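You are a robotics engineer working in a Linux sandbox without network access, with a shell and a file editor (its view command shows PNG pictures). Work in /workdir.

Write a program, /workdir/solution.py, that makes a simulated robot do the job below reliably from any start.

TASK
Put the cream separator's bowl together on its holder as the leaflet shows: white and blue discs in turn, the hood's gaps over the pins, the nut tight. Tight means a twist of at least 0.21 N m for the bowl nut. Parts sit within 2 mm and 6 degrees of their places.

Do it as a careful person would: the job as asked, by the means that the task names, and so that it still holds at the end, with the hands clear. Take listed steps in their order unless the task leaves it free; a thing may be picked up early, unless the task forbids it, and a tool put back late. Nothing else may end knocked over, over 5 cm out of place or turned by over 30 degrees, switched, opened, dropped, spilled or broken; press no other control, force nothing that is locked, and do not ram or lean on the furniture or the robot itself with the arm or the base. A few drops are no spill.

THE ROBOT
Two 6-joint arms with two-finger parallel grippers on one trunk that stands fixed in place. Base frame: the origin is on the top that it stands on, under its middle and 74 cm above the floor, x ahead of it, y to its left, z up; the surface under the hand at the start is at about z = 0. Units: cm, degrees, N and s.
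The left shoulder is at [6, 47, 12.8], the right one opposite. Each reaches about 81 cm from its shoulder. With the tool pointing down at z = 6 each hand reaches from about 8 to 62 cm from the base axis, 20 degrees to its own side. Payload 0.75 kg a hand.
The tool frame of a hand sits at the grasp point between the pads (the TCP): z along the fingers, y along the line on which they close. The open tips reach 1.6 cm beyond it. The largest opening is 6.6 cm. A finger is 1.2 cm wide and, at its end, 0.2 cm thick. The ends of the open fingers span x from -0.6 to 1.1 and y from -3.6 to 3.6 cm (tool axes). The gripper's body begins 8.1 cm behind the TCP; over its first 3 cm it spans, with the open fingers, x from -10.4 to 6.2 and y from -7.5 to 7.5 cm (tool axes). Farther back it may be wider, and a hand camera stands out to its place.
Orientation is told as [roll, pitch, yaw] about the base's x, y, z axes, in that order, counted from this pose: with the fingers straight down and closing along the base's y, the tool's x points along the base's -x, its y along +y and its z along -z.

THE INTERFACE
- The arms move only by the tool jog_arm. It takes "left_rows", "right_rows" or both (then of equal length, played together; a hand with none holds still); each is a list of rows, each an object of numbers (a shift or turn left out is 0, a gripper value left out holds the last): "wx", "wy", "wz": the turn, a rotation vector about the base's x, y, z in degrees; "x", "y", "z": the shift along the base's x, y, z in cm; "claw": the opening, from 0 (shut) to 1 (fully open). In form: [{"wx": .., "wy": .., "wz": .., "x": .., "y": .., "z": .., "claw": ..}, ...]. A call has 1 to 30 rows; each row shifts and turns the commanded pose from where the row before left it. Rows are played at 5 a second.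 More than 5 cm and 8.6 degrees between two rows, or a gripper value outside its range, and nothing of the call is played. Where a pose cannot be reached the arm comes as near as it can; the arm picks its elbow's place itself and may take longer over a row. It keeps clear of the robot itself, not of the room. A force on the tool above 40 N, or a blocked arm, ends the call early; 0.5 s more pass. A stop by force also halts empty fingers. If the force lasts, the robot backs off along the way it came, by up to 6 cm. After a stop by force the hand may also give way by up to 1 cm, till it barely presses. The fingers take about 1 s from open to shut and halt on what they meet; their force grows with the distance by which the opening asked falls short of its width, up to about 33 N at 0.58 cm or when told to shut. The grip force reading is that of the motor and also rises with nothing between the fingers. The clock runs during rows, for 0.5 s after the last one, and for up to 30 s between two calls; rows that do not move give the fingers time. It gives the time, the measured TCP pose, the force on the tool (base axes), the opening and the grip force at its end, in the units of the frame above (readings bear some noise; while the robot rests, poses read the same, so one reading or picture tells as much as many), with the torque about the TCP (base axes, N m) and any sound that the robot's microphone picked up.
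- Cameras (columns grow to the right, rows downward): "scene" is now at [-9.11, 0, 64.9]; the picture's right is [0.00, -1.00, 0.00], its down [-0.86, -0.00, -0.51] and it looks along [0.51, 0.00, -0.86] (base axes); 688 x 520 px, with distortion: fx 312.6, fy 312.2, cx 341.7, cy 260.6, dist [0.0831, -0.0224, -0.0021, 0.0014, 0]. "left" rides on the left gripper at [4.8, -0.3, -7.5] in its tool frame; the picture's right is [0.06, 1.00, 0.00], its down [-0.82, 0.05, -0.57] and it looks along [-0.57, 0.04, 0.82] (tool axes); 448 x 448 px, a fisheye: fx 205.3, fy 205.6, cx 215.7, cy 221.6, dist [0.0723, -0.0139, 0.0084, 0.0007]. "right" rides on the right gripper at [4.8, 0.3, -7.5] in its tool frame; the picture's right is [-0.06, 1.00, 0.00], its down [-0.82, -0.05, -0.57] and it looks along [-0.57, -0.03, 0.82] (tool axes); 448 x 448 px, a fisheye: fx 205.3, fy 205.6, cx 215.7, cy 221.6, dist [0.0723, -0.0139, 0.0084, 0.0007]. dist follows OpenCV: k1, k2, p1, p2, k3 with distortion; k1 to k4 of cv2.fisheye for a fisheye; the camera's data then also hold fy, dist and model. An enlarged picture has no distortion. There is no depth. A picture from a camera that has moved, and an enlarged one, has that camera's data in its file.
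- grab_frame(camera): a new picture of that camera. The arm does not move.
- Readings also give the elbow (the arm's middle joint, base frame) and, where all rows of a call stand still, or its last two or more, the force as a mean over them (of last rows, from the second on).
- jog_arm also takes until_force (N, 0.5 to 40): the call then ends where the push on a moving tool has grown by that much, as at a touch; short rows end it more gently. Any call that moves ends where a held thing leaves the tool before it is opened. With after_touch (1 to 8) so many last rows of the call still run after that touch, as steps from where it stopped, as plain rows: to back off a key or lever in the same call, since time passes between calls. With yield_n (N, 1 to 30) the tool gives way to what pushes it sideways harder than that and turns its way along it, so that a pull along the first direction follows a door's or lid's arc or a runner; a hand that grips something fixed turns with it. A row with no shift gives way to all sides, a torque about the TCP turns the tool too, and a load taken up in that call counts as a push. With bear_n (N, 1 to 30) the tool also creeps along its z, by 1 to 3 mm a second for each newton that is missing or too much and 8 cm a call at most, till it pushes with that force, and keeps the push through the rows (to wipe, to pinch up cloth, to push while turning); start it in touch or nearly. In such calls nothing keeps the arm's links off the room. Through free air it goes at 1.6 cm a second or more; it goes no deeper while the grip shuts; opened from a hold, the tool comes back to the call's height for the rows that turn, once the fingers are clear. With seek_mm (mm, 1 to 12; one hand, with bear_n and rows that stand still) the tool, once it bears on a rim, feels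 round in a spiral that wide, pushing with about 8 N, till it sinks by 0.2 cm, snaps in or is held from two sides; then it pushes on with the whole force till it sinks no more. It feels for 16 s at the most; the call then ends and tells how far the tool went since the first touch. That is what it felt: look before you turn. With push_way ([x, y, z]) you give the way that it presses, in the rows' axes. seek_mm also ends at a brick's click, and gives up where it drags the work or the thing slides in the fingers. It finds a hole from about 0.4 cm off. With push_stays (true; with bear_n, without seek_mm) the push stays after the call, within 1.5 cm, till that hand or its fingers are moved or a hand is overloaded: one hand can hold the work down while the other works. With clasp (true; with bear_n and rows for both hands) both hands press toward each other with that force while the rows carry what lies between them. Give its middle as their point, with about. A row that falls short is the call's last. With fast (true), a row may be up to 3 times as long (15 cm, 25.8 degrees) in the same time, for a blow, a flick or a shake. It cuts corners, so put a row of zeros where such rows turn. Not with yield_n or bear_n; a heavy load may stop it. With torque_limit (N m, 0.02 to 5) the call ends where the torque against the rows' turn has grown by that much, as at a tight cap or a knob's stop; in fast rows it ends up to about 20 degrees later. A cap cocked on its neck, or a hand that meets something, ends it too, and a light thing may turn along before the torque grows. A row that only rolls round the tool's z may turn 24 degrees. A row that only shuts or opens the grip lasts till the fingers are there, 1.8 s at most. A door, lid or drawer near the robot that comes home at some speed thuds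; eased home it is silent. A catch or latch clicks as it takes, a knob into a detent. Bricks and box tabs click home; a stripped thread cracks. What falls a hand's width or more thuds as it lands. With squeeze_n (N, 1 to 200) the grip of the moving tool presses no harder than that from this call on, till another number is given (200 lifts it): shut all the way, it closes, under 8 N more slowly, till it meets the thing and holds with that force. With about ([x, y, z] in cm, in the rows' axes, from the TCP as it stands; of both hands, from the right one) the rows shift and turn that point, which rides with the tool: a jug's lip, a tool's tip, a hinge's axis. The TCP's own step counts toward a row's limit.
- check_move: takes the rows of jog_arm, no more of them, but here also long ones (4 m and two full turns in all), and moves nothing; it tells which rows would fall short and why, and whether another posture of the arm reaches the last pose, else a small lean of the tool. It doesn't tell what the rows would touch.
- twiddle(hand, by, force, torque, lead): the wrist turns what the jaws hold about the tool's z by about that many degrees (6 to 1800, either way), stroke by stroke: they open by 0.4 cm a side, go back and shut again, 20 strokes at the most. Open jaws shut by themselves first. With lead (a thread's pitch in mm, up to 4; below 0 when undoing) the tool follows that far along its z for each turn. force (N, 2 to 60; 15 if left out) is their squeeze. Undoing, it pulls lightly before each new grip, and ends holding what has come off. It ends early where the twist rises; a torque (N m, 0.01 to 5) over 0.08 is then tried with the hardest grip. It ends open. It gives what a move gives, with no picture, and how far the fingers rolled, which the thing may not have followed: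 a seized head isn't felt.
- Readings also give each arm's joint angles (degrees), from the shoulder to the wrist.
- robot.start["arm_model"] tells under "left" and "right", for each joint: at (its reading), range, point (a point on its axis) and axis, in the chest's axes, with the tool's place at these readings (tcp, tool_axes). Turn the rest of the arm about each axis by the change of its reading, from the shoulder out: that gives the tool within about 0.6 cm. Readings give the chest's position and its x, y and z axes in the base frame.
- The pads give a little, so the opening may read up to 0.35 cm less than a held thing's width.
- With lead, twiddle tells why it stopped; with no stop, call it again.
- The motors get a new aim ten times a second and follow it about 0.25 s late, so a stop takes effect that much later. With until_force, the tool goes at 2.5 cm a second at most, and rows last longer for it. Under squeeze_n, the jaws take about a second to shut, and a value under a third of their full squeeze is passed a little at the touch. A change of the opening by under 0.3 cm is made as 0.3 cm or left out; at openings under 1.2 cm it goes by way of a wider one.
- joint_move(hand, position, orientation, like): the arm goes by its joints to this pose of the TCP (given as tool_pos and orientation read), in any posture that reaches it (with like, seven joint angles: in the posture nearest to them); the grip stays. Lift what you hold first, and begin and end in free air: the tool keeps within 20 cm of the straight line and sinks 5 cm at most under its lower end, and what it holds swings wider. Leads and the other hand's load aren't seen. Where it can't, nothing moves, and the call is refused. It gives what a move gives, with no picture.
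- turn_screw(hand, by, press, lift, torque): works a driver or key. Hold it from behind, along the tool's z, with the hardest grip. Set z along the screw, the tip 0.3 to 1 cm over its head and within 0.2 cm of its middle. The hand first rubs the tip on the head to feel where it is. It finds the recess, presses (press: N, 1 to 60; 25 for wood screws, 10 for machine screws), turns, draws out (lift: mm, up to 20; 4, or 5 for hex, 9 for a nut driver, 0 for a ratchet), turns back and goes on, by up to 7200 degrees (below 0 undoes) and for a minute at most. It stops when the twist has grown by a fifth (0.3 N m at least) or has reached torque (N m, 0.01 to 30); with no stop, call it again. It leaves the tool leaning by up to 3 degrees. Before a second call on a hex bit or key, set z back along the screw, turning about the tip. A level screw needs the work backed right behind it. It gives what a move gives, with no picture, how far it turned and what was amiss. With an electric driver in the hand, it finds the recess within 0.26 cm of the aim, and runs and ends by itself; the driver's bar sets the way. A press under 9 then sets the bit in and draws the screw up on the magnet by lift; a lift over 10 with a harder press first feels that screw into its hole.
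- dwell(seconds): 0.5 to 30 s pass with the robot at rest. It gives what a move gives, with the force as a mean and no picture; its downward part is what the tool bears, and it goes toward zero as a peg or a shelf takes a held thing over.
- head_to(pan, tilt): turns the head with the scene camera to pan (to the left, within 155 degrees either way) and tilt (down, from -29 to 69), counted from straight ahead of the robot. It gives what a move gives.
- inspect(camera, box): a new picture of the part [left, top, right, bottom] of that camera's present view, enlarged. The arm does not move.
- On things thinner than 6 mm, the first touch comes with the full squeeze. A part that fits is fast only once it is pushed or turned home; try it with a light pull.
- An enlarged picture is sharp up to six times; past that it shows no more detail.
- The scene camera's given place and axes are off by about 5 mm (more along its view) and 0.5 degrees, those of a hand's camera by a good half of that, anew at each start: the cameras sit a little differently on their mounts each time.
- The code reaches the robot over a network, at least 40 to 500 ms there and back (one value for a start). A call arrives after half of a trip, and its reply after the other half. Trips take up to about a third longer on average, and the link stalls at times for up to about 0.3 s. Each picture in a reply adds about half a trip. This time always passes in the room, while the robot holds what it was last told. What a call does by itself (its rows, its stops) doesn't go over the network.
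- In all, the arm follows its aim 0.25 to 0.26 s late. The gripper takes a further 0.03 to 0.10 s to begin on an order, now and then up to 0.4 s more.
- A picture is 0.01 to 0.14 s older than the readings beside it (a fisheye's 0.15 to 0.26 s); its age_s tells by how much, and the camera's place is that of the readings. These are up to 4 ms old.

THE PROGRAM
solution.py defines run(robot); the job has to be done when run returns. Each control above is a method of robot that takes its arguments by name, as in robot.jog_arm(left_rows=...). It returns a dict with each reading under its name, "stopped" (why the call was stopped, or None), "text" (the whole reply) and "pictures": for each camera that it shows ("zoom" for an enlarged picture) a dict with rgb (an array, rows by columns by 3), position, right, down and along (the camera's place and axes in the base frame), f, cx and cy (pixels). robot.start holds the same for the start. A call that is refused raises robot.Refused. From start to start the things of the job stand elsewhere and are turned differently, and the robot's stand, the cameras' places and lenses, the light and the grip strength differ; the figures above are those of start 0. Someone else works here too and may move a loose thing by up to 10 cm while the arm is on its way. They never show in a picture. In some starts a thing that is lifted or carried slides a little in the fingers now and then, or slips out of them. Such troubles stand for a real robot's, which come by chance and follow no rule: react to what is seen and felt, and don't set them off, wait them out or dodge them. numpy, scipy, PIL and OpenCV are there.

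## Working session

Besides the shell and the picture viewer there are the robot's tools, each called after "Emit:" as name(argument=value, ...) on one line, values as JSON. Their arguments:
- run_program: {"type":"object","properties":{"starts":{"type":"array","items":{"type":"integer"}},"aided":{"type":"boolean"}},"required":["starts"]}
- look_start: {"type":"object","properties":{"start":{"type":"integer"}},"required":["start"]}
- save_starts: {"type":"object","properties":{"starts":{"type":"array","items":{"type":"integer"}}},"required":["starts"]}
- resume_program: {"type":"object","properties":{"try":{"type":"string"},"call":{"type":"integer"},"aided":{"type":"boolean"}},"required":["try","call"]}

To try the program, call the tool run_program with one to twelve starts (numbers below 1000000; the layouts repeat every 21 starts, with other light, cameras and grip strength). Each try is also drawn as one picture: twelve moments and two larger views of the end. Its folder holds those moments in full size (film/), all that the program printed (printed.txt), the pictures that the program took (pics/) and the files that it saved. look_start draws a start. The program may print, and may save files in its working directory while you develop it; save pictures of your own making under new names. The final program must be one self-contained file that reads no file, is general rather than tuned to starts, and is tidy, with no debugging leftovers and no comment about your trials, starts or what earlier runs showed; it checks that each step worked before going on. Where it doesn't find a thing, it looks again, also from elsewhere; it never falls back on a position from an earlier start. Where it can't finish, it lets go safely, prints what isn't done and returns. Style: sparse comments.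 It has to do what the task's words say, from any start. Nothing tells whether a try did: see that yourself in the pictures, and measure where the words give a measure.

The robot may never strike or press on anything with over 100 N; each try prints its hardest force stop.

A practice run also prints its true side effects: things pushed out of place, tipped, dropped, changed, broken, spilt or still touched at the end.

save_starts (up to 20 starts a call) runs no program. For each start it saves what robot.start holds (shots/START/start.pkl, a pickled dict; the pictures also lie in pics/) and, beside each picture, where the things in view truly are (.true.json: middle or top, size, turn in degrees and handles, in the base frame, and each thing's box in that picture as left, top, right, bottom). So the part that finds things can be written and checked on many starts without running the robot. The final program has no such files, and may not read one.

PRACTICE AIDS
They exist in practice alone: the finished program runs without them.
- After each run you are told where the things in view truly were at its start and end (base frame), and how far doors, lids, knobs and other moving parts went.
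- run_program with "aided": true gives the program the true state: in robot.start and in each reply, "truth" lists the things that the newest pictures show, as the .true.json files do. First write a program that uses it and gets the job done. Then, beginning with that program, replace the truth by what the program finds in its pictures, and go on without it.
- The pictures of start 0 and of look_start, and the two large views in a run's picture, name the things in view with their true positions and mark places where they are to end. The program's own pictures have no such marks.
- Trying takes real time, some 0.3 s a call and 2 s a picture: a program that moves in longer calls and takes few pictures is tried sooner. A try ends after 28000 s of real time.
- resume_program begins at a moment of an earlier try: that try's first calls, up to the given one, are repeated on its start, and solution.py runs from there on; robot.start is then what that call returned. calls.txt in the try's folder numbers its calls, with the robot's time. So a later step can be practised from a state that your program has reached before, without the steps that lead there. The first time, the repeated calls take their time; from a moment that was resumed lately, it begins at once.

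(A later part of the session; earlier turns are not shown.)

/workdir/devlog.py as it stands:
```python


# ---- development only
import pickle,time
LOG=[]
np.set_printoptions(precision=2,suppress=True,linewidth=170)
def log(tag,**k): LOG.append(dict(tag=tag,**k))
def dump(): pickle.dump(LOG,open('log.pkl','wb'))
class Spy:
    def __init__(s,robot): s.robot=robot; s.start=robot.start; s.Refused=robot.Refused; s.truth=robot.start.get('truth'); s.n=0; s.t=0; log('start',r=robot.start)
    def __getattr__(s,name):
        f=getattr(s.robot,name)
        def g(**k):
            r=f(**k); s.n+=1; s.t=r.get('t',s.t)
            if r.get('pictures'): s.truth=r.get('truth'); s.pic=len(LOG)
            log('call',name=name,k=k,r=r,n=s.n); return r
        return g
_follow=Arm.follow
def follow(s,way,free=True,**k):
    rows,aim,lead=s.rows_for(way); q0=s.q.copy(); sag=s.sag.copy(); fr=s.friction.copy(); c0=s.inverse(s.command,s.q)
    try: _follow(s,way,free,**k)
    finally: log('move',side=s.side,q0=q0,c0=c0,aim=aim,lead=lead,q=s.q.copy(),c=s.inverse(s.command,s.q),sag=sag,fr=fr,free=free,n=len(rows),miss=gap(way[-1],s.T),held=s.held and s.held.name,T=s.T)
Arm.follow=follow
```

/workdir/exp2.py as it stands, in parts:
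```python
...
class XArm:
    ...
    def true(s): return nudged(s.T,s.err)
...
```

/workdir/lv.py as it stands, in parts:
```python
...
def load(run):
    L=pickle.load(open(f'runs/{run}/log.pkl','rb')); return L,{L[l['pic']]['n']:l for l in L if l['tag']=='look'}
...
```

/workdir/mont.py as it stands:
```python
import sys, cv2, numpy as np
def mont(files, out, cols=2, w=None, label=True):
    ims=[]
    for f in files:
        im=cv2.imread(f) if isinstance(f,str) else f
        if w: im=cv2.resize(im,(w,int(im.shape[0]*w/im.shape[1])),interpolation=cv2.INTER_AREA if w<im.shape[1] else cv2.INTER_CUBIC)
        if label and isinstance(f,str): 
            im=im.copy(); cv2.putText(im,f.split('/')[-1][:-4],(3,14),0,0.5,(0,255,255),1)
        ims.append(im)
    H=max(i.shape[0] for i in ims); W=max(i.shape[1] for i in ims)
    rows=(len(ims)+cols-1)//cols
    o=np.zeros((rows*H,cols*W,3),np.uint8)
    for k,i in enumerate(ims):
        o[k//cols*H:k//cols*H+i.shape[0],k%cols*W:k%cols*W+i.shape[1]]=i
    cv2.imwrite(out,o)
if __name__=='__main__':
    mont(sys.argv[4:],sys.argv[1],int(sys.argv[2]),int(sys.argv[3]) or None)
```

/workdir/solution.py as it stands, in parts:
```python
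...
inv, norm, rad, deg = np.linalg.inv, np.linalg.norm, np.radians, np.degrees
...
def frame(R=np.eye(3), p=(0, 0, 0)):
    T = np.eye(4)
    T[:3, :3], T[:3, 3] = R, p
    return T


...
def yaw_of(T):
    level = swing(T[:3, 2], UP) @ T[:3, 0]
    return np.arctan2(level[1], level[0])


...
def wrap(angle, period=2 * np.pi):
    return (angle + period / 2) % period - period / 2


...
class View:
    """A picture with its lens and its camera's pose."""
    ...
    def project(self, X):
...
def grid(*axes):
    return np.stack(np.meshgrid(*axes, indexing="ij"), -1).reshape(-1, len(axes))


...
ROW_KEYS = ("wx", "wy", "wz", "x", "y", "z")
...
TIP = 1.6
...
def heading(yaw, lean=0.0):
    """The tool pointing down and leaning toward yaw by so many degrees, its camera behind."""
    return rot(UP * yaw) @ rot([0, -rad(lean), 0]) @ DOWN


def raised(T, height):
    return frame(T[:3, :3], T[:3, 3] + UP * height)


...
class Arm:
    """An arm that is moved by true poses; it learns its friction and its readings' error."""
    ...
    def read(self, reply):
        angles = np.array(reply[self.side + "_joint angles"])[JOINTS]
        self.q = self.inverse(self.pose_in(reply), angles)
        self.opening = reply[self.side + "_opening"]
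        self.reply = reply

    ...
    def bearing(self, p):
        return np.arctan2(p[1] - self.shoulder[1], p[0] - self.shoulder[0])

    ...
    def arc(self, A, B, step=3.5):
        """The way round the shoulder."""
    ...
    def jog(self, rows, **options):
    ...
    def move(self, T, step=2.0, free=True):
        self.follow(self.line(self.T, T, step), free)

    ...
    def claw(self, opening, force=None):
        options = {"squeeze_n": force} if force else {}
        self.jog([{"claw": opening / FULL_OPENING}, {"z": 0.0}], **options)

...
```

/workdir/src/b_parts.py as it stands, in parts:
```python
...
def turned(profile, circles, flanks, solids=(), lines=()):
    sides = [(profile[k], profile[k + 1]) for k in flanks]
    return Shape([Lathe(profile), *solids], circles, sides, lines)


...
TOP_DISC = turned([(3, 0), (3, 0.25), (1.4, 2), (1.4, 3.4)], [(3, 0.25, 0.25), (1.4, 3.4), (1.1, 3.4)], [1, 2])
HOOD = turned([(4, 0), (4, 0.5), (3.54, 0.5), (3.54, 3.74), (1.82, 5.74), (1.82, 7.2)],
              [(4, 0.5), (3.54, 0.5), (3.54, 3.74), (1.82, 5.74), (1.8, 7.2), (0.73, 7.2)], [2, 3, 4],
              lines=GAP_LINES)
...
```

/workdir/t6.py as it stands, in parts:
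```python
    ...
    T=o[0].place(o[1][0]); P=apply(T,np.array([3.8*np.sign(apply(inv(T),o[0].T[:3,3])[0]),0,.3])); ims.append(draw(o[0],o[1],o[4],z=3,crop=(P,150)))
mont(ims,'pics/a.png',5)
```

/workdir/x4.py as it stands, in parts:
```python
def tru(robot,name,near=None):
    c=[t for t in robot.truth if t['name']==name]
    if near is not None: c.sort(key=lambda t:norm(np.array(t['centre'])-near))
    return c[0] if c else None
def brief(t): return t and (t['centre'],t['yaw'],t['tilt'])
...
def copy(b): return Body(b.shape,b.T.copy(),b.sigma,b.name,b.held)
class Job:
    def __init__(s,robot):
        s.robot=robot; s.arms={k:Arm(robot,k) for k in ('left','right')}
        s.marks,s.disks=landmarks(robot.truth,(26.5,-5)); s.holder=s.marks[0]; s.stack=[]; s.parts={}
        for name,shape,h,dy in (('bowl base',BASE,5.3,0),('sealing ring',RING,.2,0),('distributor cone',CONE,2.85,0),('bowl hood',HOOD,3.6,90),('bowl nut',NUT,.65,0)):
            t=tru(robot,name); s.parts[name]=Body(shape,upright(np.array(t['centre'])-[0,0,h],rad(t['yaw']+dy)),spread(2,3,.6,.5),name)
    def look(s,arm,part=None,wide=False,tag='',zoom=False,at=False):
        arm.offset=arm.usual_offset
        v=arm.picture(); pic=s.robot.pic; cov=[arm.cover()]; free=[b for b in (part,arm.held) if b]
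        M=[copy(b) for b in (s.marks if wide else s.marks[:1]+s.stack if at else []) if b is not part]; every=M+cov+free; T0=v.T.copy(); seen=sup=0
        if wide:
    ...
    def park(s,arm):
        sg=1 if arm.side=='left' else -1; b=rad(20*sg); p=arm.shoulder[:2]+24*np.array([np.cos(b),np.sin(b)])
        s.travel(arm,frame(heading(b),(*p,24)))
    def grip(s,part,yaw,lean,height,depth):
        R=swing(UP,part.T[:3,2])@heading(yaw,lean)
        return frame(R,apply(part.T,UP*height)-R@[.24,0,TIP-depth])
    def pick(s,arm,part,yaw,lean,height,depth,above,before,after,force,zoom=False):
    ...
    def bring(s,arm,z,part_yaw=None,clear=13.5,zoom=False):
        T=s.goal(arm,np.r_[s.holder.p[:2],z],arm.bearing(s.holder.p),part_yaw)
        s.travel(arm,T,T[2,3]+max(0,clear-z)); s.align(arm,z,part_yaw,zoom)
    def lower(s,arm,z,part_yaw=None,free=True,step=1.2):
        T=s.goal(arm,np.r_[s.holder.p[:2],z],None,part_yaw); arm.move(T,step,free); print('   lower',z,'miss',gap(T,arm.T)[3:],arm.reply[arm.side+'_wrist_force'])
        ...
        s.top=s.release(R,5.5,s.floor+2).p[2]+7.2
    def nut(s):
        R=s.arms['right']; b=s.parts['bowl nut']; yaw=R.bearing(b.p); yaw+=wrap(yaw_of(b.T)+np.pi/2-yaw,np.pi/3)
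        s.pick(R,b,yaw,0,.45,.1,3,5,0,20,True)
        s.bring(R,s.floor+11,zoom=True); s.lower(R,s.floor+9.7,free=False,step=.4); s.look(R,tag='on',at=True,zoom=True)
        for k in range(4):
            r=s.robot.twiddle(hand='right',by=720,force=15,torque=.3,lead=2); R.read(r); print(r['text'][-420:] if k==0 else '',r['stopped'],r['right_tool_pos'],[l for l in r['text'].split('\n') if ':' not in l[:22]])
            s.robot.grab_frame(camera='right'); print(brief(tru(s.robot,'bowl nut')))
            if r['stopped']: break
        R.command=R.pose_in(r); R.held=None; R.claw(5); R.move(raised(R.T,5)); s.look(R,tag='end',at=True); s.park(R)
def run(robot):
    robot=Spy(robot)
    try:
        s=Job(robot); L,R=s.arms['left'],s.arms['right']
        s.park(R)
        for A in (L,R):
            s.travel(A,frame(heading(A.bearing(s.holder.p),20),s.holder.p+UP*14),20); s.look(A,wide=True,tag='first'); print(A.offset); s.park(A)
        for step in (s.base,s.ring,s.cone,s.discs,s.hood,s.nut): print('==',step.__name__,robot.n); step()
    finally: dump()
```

```bash
cd /workdir; grep -n "==" runs/009_start0/printed.txt runs/009_start4/printed.txt; python3 - <<'E'
import pickle
L=pickle.load(open('runs/009_start0/log.pkl','rb'))
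s=L[0]['r']; print(s['arm_model']['right']); 
c=[l for l in L if l['tag']=='call' and l['name']=='twiddle']
print(c[0]['r']['text']); print(c[0]['r'].keys())
E
ls -la runs/009_start0/log.pkl; ls runs/004_start0/pics | head -40; ls pics
```

```text
runs/009_start0/printed.txt:7:== base 11
runs/009_start0/printed.txt:25:== ring 51
runs/009_start0/printed.txt:48:== cone 88
runs/009_start0/printed.txt:66:== discs 121
runs/009_start0/printed.txt:207:== hood 386
runs/009_start0/printed.txt:226:== nut 421
runs/009_start4/printed.txt:7:== base 10
runs/009_start4/printed.txt:25:== ring 47
runs/009_start4/printed.txt:50:== cone 94
runs/009_start4/printed.txt:66:== discs 118
runs/009_start4/printed.txt:203:== hood 375
runs/009_start4/printed.txt:220:== nut 409
{'at': [52.81, 20.23, 0.0, 64.89, 0.14, 96.12, 52.29], 'range': [[-175.0, 175.0], [-104.0, 70.0], [0.0, 0.0], [2.0, 178.0], [-175.0, 175.0], [-105.0, 126.0], [-175.0, 175.0]], 'point': [[6.0, -47.0, -4.8], [6.0, -47.0, 0.0], [6.0, -47.0, 0.0], [15.65, -34.28, 26.09], [27.69, -18.41, 27.79], [33.72, -10.47, 28.65], [33.56, -10.64, 18.17]], 'axis': [[0.0, 0.0, 1.0], [-0.7967, 0.6044, 0.0], [0.0, 0.0, 0.0], [-0.7967, 0.6044, 0.0], [0.6022, 0.7938, 0.0851], [-0.7968, 0.6043, 0.0023], [-0.0149, -0.0158, -0.9998]], 'slides': [False, False, False, False, False, False, False], 'tcp': [33.42, -10.79, 8.68], 'tool_axes': [[-0.9999, -0.0085, 0.0143], [-0.0087, 0.9998, -0.0157], [-0.0141, -0.0158, -0.9998]]}
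t: 859.5
left_tool_pos: [27.91, 55.32, 24.44]
left_orientation: [-0.6, 1.7, 19.4]
left_wrist_force: [-0.2, -0.3, 0.5]
left_mean force: [0.09, -0.16, -0.1]
left_wrist_torque: [-0.03, -0.01, 0.0]
left_opening: 6.6
left_finger_force: 0.1
left_joint angles: [-21.2, -22.4, 0.0, 109.3, 0.5, 94.8, -1.8]
left_elbow: [0.49, 44.89, 42.8]
right_tool_pos: [26.29, -5.43, 14.1]
right_orientation: [-6.1, -0.3, -114.6]
right_wrist_force: [0.2, 1.2, 0.6]
right_mean force: [0.37, 0.85, 0.55]
right_wrist_torque: [0.03, -0.12, 0.07]
right_opening: 6.54
right_finger_force: 0.0
right_joint angles: [61.4, 22.1, 0.0, 76.4, 6.1, 82.3, 175.1]
right_elbow: [14.0, -32.29, 38.4]
chest position: [0.02, 0.0, 12.79]
chest axes: [[1.0, 0.0, 0.0], [0.0, 1.0, 0.0], [0.0, 0.0, 1.0]]
head pan, tilt: [0.0, 59.6]
fingers rolled: 153.0
strokes: 5
dict_keys(['stopped', 'text', 't', 'left_tool_pos', 'left_orientation', 'left_wrist_force', 'left_mean force', 'left_wrist_torque', 'left_opening', 'left_finger_force', 'left_joint angles', 'left_elbow', 'right_tool_pos', 'right_orientation', 'right_wrist_force', 'right_mean force', 'right_wrist_torque', 'right_opening', 'right_finger_force', 'right_joint angles', 'right_elbow', 'chest position', 'chest axes', 'head pan, tilt', 'fingers rolled', 'strokes', 'truth', 'pictures'])
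-rw-r--r-- 1 agent agent 85452310 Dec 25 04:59 runs/009_start0/log.pkl
000_left.json
000_left.png
000_right.json
000_right.png
000_scene.json
000_scene.png
002_scene.json
002_scene.png
003_zoom.json
003_zoom.png
004_zoom.json
004_zoom.png
005_zoom.json
005_zoom.png
006_zoom.json
006_zoom.png
007_zoom.json
007_zoom.png
008_zoom.json
008_zoom.png
009_zoom.json
009_zoom.png
010_zoom.json
010_zoom.png
011_zoom.json
011_zoom.png
012_zoom.json
012_zoom.png
013_zoom.json
013_zoom.png
014_zoom.json
014_zoom.png
a.png
b.png
sheet0.png
sheet1.png
sheet2.png
sheet3.png
sheet4.png
```

```bash
cd /workdir; python3 - <<'E'
import re
s=open('src/b_parts.py').read()
s=s.replace('''HOOD = turned([(4, 0), (4, 0.5), (3.54, 0.5), (3.54, 3.74), (1.82, 5.74), (1.82, 7.2)],
              [(4, 0.5), (3.54, 0.5), (3.54, 3.74), (1.82, 5.74), (1.8, 7.2), (0.73, 7.2)], [2, 3, 4],''','''HOOD = turned([(4.02, 0), (4.02, 0.5), (3.56, 0.5), (3.56, 3.77), (1.83, 5.77), (1.83, 7.2)],
              [(4.02, 0.5), (3.56, 0.5), (3.56, 3.77), (1.83, 5.77), (1.82, 7.2), (0.75, 7.2)], [2, 3, 4],''')
open('src/b_parts_new.txt','w').write(s)
d=open('devlog.py').read()
d=d.replace('''    def __init__(s,robot): s.robot=robot; s.start=robot.start; s.Refused=robot.Refused; s.truth=robot.start.get('truth'); s.n=0; s.t=0; log('start',r=robot.start)
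''','''    def __init__(s,robot,replay=None):
        s.robot=robot; s.start=robot.start; s.Refused=robot.Refused; s.old=[]
        if replay:
            L=pickle.load(open(f'/workdir/runs/{replay[0]}/log.pkl','rb')); s.start=L[0]['r']; s.old=[l for l in L if l['tag']=='call' and l['n']<=replay[1]]
        s.truth=s.start.get('truth'); s.n=0; s.t=0; log('start',r=s.start)
''').replace('''            r=f(**k); s.n+=1;''','''            if s.n<len(s.old):
                assert s.old[s.n]['name']==name,(s.n,name); r=s.old[s.n]['r']
            else: r=f(**k)
            s.n+=1;''')
open('devlog.py','w').write(d)
x=open('x4.py').read()
x=x.replace("HOOD,3.6,90","HOOD,3.6,0")
a=x.index("    def nut(s):"); 
x=x[:a]+'''    def roll(s,R,angle,step=24,lead=0.,**k):
        n=int(np.ceil(abs(angle)/step)); z=R.command[:3,2]; row=dict(zip(ROW_KEYS,map(float,np.r_[z*angle/n,z*lead*angle/360/n])))
        q=R.q[5]; R.jog([row]*n,**k); r=R.reply
        print(f'   roll {angle:.0f} -> {R.q[5]-q:.1f} q {R.q[5]:.1f} t {r["t"]}',r['stopped'],r['right_tool_pos'],r['right_wrist_force'],r['right_wrist_torque'],R.opening,r['right_finger_force'],[l for l in r['text'].split('\\n') if 'sound' in l or 'heard' in l])
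    def nut(s):
        R=s.arms['right']; b=s.parts['bowl nut']; yaw=R.bearing(b.p); yaw+=wrap(yaw_of(b.T)+np.pi/2-yaw,np.pi/3); s.tipx=0
        s.pick(R,b,yaw,0,.45,.1,3,5,0,20,True)
        s.bring(R,s.floor+11,zoom=True); s.lower(R,s.floor+9.7,free=False,step=.4); s.look(R,tag='on',at=True,zoom=True)
        def see():
            s.robot.grab_frame(camera='right'); print('      nut',brief(tru(s.robot,'bowl nut')),'hood',brief(tru(s.robot,'bowl hood')))
        s.roll(R,150-R.q[5],lead=.2,torque_limit=.15); see()
        for k in range(8):
            if R.reply['stopped']: break
            R.claw(4.4); see(); s.roll(R,-300); R.claw(0,15); print('   shut',R.opening,R.reply['right_wrist_torque']); s.roll(R,300,lead=.2,torque_limit=.15); see()
        for k in range(4):
            s.roll(R,5,1); see()
        R.held=None; R.claw(5); R.move(raised(R.T,5)); s.look(R,tag='end',at=True); s.park(R)
'''+x[x.index("def run(robot):"):]
x=x.replace("R@[.24,0,TIP-depth]","R@[s.tipx,0,TIP-depth]").replace("class Job:\n","class Job:\n    tipx=.24\n").replace("robot=Spy(robot)","robot=Spy(robot,('009_start0',386))")
open('x5.py','w').write(x)
E
mv src/b_parts_new.txt src/b_parts.py; cat src/[a-d]_*.py devlog.py x5.py > solution.py; sed -n 384,388p runs/009_start0/calls.txt
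```

```text
384 679.6 s jog_arm
385 681.4 s jog_arm
386 681.8 s grab_frame
387 688.9 s jog_arm
388 690.3 s jog_arm
```

Emit:
resume_program(try="009_start0", call=386, aided=true)

```text
start 0: the program crashed; ended at 711 s after 8 calls; force stops 1, the hardest at 46 N; side effects: none; picture: runs/010_start0/film.png
truly, at the start (base frame, cm): bowl base middle [3.8, 29.4, 5.3], turned 47.0 degrees; sealing ring middle [27.7, -47.7, 1.5], turned -79.0 degrees; distributor cone middle [42.8, 36.9, 2.9], turned -19.0 degrees; white disc middle [26.8, 7.3, 3.0], turned -101.0 degrees; blue disc middle [21.0, -36.2, 3.0], turned -94.0 degrees; white disc middle [35.8, 5.5, 3.0], turned -101.0 degrees; blue disc middle [28.5, 16.3, 3.0], turned -101.0 degrees; white disc middle [21.6, -27.0, 3.0], turned -94.0 degrees; blue disc middle [31.4, -18.4, 3.0], turned -94.0 degrees; white disc middle [22.3, -17.8, 3.0], turned -94.0 degrees; blue disc middle [30.2, 25.3, 3.0], turned -101.0 degrees; white disc middle [37.5, 14.6, 3.0], turned -101.0 degrees; red top disc middle [30.8, -27.6, 3.7], turned -94.0 degrees; bowl hood middle [51.7, -38.2, 3.6], turned 53.0 degrees; bowl nut middle [39.0, -49.3, 0.7], turned 87.0 degrees; drying board middle [33.0, 15.4, 2.3], turned -101.0 degrees
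truly, at the end (base frame, cm): bowl base middle [26.5, -5.1, 6.7], turned 91.0 degrees; sealing ring middle [26.6, -5.0, 3.4], turned -22.0 degrees; distributor cone middle [26.5, -5.1, 6.4], turned -72.0 degrees; white disc middle [26.5, -5.1, 4.6], turned -106.0 degrees; blue disc middle [26.5, -5.2, 7.0], turned -65.0 degrees; white disc middle [26.6, -5.1, 5.2], turned -115.0 degrees; blue disc middle [26.5, -5.2, 4.9], turned -117.0 degrees; white disc middle [26.5, -5.2, 7.3], turned -82.0 degrees; blue disc middle [26.5, -5.1, 6.3], turned -81.0 degrees; white disc middle [26.5, -5.1, 6.6], turned -90.0 degrees; blue disc middle [26.5, -5.1, 5.6], turned -125.0 degrees; white disc middle [26.6, -5.2, 5.9], turned -125.0 degrees; red top disc middle [26.5, -5.2, 8.4], turned -67.0 degrees; bowl hood middle [51.7, -38.2, 3.6], turned 53.0 degrees; bowl nut middle [39.0, -49.3, 0.7], turned 87.0 degrees; ring rest middle [27.7, -47.7, 0.7], turned -79.0 degrees
-94.0 t0
grip 2.77 12.7 [ 1.25 -0.02  3.84]
363 651s align: seen 253 sup 0.90 jump 0.1d 0.38 | red top disc s0.96 [26.5  -4.49 13.47] y26 t0.2 err [ 0.    0.11 -0.13] y-68.0 t1
   off [-0.01 -0.51  0.63] [-0.05 -0.2  -0.  ]
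368 657s align: seen 241 sup 0.91 jump 0.1d 0.33 | red top disc s0.94 [26.44 -4.97 14.22] y26 t0.1 err [-0.06  0.13  0.02] y-68.0 t1
   off [ 0.07 -0.03 -0.12] [0.02 0.06 0.  ]
373 663s align: seen 241 sup 0.90 jump 0.1d 0.38 | red top disc s0.96 [26.52 -5.   13.99] y26 t0.3 err [-0.08  0.2  -0.11] y-68.0 t1
   off [-0.01 -0.    0.11] [ 0.03  0.26 -0.  ]
378 669s align: seen 245 sup 0.90 jump 0.1d 0.34 | red top disc s0.94 [26.57 -4.9  14.2 ] y26 t0.2 err [-0.03  0.1   0.  ] y-67.0 t1
   off [-0.07 -0.09 -0.1 ] [-0.12  0.14 -0.  ]
   lower 7.197000000000001 miss [ 0.1   0.12 -0.08] [0.9, 2.1, 2.9]
386 681s placed: seen 245 sup 0.90 jump 0.0d 0.33 | red top disc s0.90 [26.54 -5.03  8.19] y26 t0.3 err [ 0.04  0.17 -0.21] y-67.0 t0
TRUE ([26.5, -5.2, 8.4], -67.0, 0)
== hood 386
hood twist 16.10112109805151
388 702s above: seen 0 sup 0.00 jump 0.0d 0.00 | bowl hood s0.87 [ 51.93 -37.86   3.59] y53 t0.6 err [ 0.23  0.34 -0.01] y53.0 t0
Traceback (most recent call last):
  File "solution.py", line 853, in run
    for step in (s.base,s.ring,s.cone,s.discs,s.hood,s.nut): print('==',step.__name__,robot.n); step()
                                                                                                ~~~~^^
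  File "solution.py", line 826, in hood
    s.pick(R,b,yaw,20,6.15,.1,3,5.5,0,25,True)
    ~~~~~~^^^^^^^^^^^^^^^^^^^^^^^^^^^^^^^^^^^^
  File "solution.py", line 762, in pick
    arm.move(G()); s.look(arm,part,tag='at'); arm.settle(G(),.1)
    ~~~~~~~~^^^^^
  File "solution.py", line 625, in move
    self.follow(self.line(self.T, T, step), free)
    ~~~~~~~~~~~^^^^^^^^^^^^^^^^^^^^^^^^^^^^^^^^^^
  File "solution.py", line 689, in follow
    try: _follow(s,way,free,**k)
         ~~~~~~~^^^^^^^^^^^^^^^^
  File "solution.py", line 618, in follow
    raise Trouble(f"the {self.side} arm was stopped: {self.reply['stopped']}")
<run_path>.Trouble: the right arm was stopped: stopped in row 3 (right hand): the force on the tool passed its limit at 46 N (the readings are from after the stop); the commanded pose is now the measured one
```

```bash
cd /workdir; ls runs/010_start0/film; python3 - <<'E'
import pickle
L=pickle.load(open('runs/010_start0/log.pkl','rb'))
for l in L:
    if l['tag']=='call' and l['n']>386: r=l['r']; print(l['n'],l['name'],r.get('right_tool_pos'),r.get('right_orientation'),r.get('right_wrist_force'),r.get('right_wrist_torque'),r.get('right_joint angles'),r.get('right_elbow'))
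E
```

```text
00_0s.png
01_33s.png
02_76s.png
03_100s.png
04_129s.png
05_161s.png
06_217s.png
07_281s.png
08_354s.png
09_444s.png
10_584s.png
11_711s.png
387 jog_arm [51.12, -37.36, 11.23] [4.6, -20.7, 25.7] [-1.7, 6.9, 8.4] [-0.75, -0.08, -0.15] [7.4, 11.7, 0.0, 100.0, 13.9, 50.7, -26.3] [17.8, -45.5, 41.0]
388 grab_frame None None None None None None
389 inspect None None None None None None
390 jog_arm [51.32, -37.29, 10.66] [4.9, -19.8, 24.5] [-16.7, 6.5, 6.5] [-0.84, -0.61, -0.75] [7.6, 12.8, 0.0, 99.4, 13.4, 50.9, -24.7] [18.43, -45.29, 40.7]
391 jog_arm [51.33, -37.28, 10.66] [4.9, -19.8, 24.5] [-10.6, 11.6, 14.5] [-1.27, -0.59, -1.15] [7.7, 12.8, 0.0, 99.4, 13.4, 50.9, -24.7] [18.43, -45.29, 40.7]
392 jog_arm [51.34, -37.28, 10.64] [4.7, -20.2, 24.8] [-18.6, 14.9, 15.5] [-2.02, -1.47, -1.74] [7.6, 12.7, 0.0, 99.7, 13.6, 50.4, -25.2] [18.29, -45.42, 40.8]
393 jog_arm [51.32, -37.26, 10.64] [4.8, -20.1, 24.9] [-31.9, 16.0, 13.8] [-2.04, -2.17, -2.16] [7.6, 12.8, 0.0, 99.6, 13.6, 50.6, -25.2] [18.3, -45.31, 40.72]
394 jog_arm [51.14, -37.27, 10.51] [4.3, -20.4, 25.2] [-6.3, -1.3, -1.9] [0.04, -0.06, -0.02] [7.8, 12.4, 0.0, 100.5, 13.3, 49.7, -25.2] [18.11, -45.3, 40.8]
```

View /workdir/runs/010_start0/film.png

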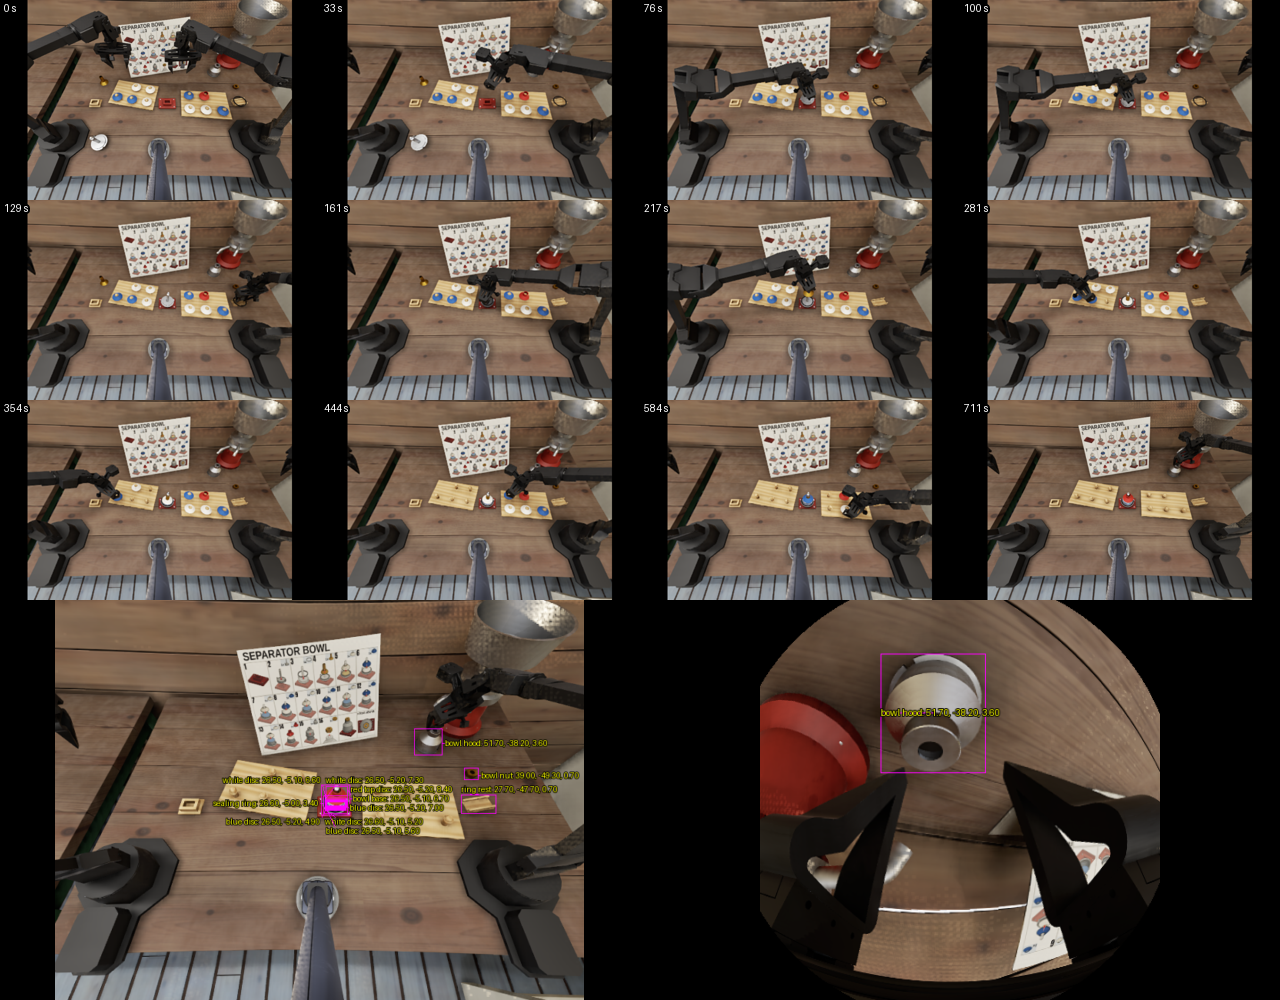

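```bash
cd /workdir; cat > sh.py <<'E'
from dev import *
import os
if os.path.exists('pics/a.png'): os.remove('pics/a.png')
ims=[]
for n in map(int,sys.argv[1:]):
    s=pickle.load(open(f'shots/{n}/start.pkl','rb')); im=s['pictures']['scene']['rgb'][:440,:,::-1]
    m=im.mean()/255; im=(255*(im/255.)**(np.log(.42)/np.log(m))).astype(np.uint8).copy()
    cv2.putText(im,f'{n} {s["head pan, tilt"]}',(3,20),0,.6,(0,255,255),2); ims.append(im)
mont(ims,'pics/a.png',2)
E
python3 sh.py 1 2 3 5 6 7
```

```text
(no output)
```

View /workdir/pics/a.png

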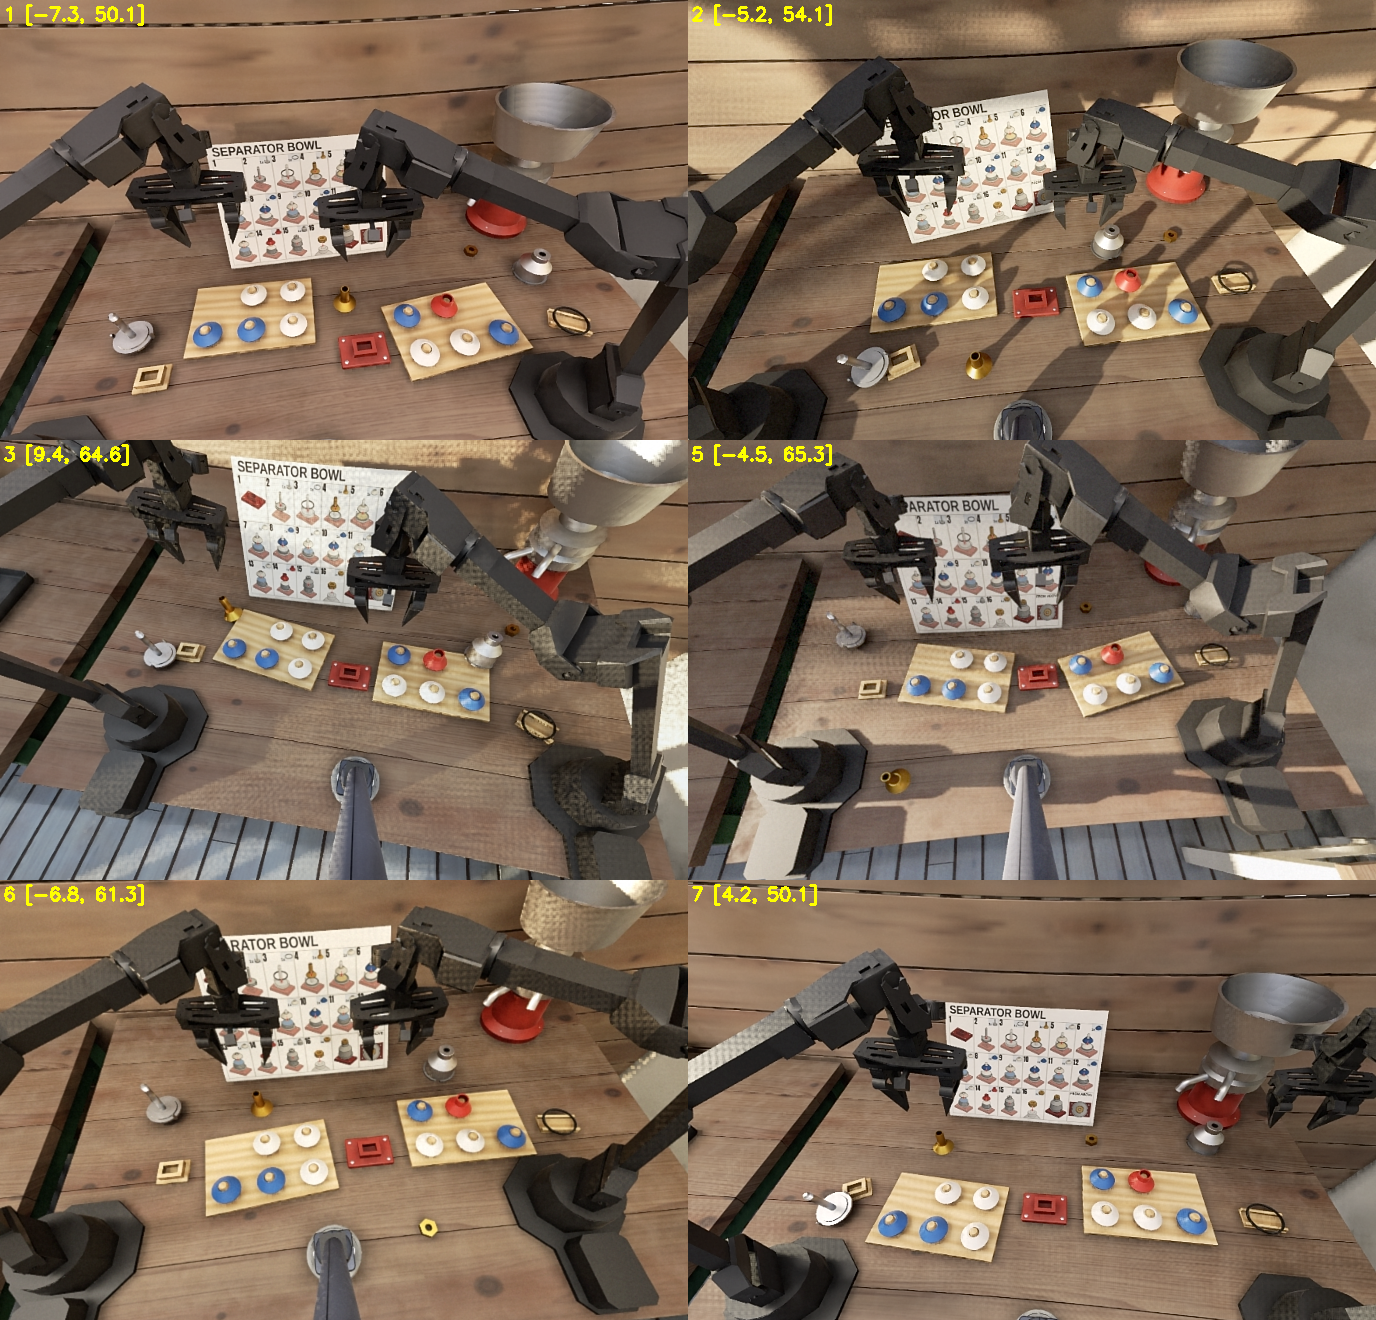

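```bash
cd /workdir; python3 - <<'E'
import json,glob,pickle,numpy as np
for n in range(20):
    T={}
    for f in glob.glob(f'shots/{n}/pics/*.true.json'):
        for t in json.load(open(f))['things']: T.setdefault(t['name'],t)
    s=pickle.load(open(f'shots/{n}/start.pkl','rb'))
    g=lambda k:('%5.0f%4.0f t%-2d'%(*T[k]['centre'][:2],T[k]['tilt']) if k in T else '      ?      ')
    print('%2d'%n,*[k[-4:]+g(k) for k in ('bowl base','distributor cone','bowl hood','bowl nut','sealing ring')],np.round(s['left_tool_pos']).astype(int),np.round(s['right_tool_pos']).astype(int))
print(set(t['name'] for f in glob.glob('shots/*/pics/*.true.json') for t in json.load(open(f))['things']))
E
for k in 003 007 012; do cat runs/004_start0/pics/${k}_zoom.json | tr -d ' \n' | cut -c1-300; python3 -c "
from PIL import Image; print(Image.open('runs/004_start0/pics/${k}_zoom.png').size)"; done; grep -n "inspect\|box" runs/004_start0/solution.py | head
```

```text
 0 base    4  29 t0  cone   43  37 t0  hood   52 -38 t0   nut   39 -49 t0  ring   28 -48 t0  [36 20 22] [ 33 -11  21]
 1 base   31  38 t0  cone   34  -8 t0  hood   38 -56 t0   nut   46 -44 t0  ring   23 -57 t0  [32 15 29] [ 27 -10  27]
 2 base   14  30 t12 cone   13   8 t0  hood   41 -25 t0   nut   43 -43 t0  ring   28 -52 t0  [33 13 27] [ 32 -14  22]
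 3 base   24  54 t0  cone   41  41 t12 hood   38 -28 t11  nut   47 -36 t0  ring   20 -39 t0  [34 37 24] [29 -1 21]
 4 base   43  30 t0  cone   46  13 t0  hood   44 -17 t0   nut   42 -43 t0  ring   28 -50 t0  [33 14 21] [ 33 -13  24]
 5 base   43  46 t0  cone    3  29 t0  hood   46 -54 t0   nut   49 -22 t0  ring   28 -52 t0  [36 21 22] [28 -5 26]
 6 base   38  37 t0  cone   37  14 t0  hood   44 -32 t0   nut    3 -19 t0  ring   24 -54 t0  [33 13 22] [ 32 -15  22]
 7 base   22  47 t11 cone   43  28 t0  hood   50 -41 t0   nut   48 -12 t0  ring   28 -48 t0  [29 21 30] [ 39 -47  20]
 8 base   41  39 t0  cone   12  24 t0  hood   36  -6 t0   nut   40 -49 t0  ring   22 -50 t0  [30 18 28] [34 -9 21]
 9 base   26  44 t0  cone   44  14 t0  hood   33 -12 t0   nut      ?       ring   31 -55 t0  [34  9 24] [ 37 -19  22]
10 base   17  56 t0  cone   37  44 t12 hood   46 -18 t0   nut   15 -33 t0  ring   39 -38 t0  [33 34 24] [ 40 -47  23]
11 base   12  35 t22 cone   35  32 t0  hood   32 -60 t0   nut   40 -54 t0  ring   19 -56 t0  [33 13 26] [ 29 -20  29]
12 base   42  43 t0  cone   37  -4 t0  hood   42 -57 t0   nut   42 -13 t0  ring   27 -53 t0  [35 23 22] [28 -5 25]
13 base   41  37 t0  cone   37  15 t0  hood   40 -59 t0   nut   45 -31 t0  ring   27 -57 t0  [34  9 21] [ 30 -18  26]
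14 base   39  44 t0  cone   43  26 t0  hood   47 -37 t0   nut   37 -47 t0  ring   22 -48 t0  [31 17 24] [ 33 -13  22]
15 base   26  59 t0  cone   52  30 t0  hood   44 -34 t0   nut   16 -20 t0  ring   13 -32 t0  [33 43 30] [ 39 -47  20]
16 base   31  36 t0  cone   38  10 t0  hood   32 -48 t14  nut   44 -36 t0  ring   19 -56 t0  [33 12 21] [ 35 -23  22]
17 base   30  49 t0  cone   44  35 t19 hood   50 -32 t0   nut   37 -42 t0  ring   25 -48 t0  [31 28 29] [29 -2 21]
18 base   46  40 t0  cone    9  23 t0  hood   51 -25 t0   nut   35 -62 t0  ring   29 -52 t0  [30 19 28] [ 32 -14  22]
19 base   21  43 t0  cone   38  -7 t0  hood   44 -36 t0   nut   35 -48 t0  ring   24 -52 t0  [29 20 31] [ 39 -47  20]
{'distributor cone', 'bowl rest', 'sealing ring', 'red top disc', 'bowl hood', 'bowl base', 'bowl nut', 'drying board', 'ring rest', 'leaflet', 'white disc', 'blue disc'}
{"position":[-9.11,0.0,64.9],"right":[0.0007,-1.0,0.0],"down":[-0.8623,-0.0006,-0.5064],"along":[0.5064,0.0003,-0.8623],"f":1704.9,"cx":647.5,"cy":1160.7,"age_s":0.031}
(688, 516)
{"position":[-9.11,0.0,64.9],"right":[0.0007,-1.0,0.0],"down":[-0.8623,-0.0006,-0.5064],"along":[0.5064,0.0003,-0.8623],"f":1021.8,"cx":373.8,"cy":695.5,"age_s":0.03}
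(688, 516)
{"position":[-9.11,0.0,64.9],"right":[0.0007,-1.0,0.0],"down":[-0.8623,-0.0006,-0.5064],"along":[0.5064,0.0003,-0.8623],"f":1945.4,"cx":-907.6,"cy":335.7,"age_s":0.047}
(688, 516)
11:        r = robot.inspect(camera='scene', box=b)
```

```bash
cd /workdir; python3 - <<'E'
import json,glob
for n in range(20):
    for f in glob.glob(f'shots/{n}/pics/*.true.json'):
        for t in json.load(open(f))['things']:
            if t['name']=='leaflet': print(n,t['centre'],t['size'],t['yaw'],t['tilt'],t['foot_top_z']); break
        else: continue
        break
E
cat > x6.py <<'E'
def run(robot):
    robot=Spy(robot)
    try:
        for side,sg in (('right',-1),('left',1)):
            A=Arm(robot,side); T=A.T; b0=A.bearing(T[:3,3]); P=lambda b,z:frame(heading(b),(*(A.shoulder[:2]+24*np.array([np.cos(b),np.sin(b)])),z))
            A.follow(A.arc(T,P(b0,24))+A.arc(P(b0,24),P(rad(20*sg),24)))
        robot.head_to(pan=0,tilt=54)
        v=View(robot.grab_frame(camera='scene')['pictures']['scene'])
        for x0,x1 in ((-2,28),(24,58)):
            for y0,y1 in ((-68,-20),(-24,24),(20,68)):
                uv=v.project(grid([x0,x1],[y0,y1],[0,8])); box=np.clip(np.r_[uv.min(0),uv.max(0)],0,[688,520]*2)
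                robot.inspect(camera='scene',box=[int(b) for b in box])
        robot.inspect(camera='scene',box=[400,20,680,230])
    finally: dump()
E
cat src/[a-d]_*.py devlog.py x6.py > solution.py
```

```text
9 [53.4, -14.7, 13.3] [42.0, 19.3, 26.5] -77.0 0 [0.0, 26.5]
```

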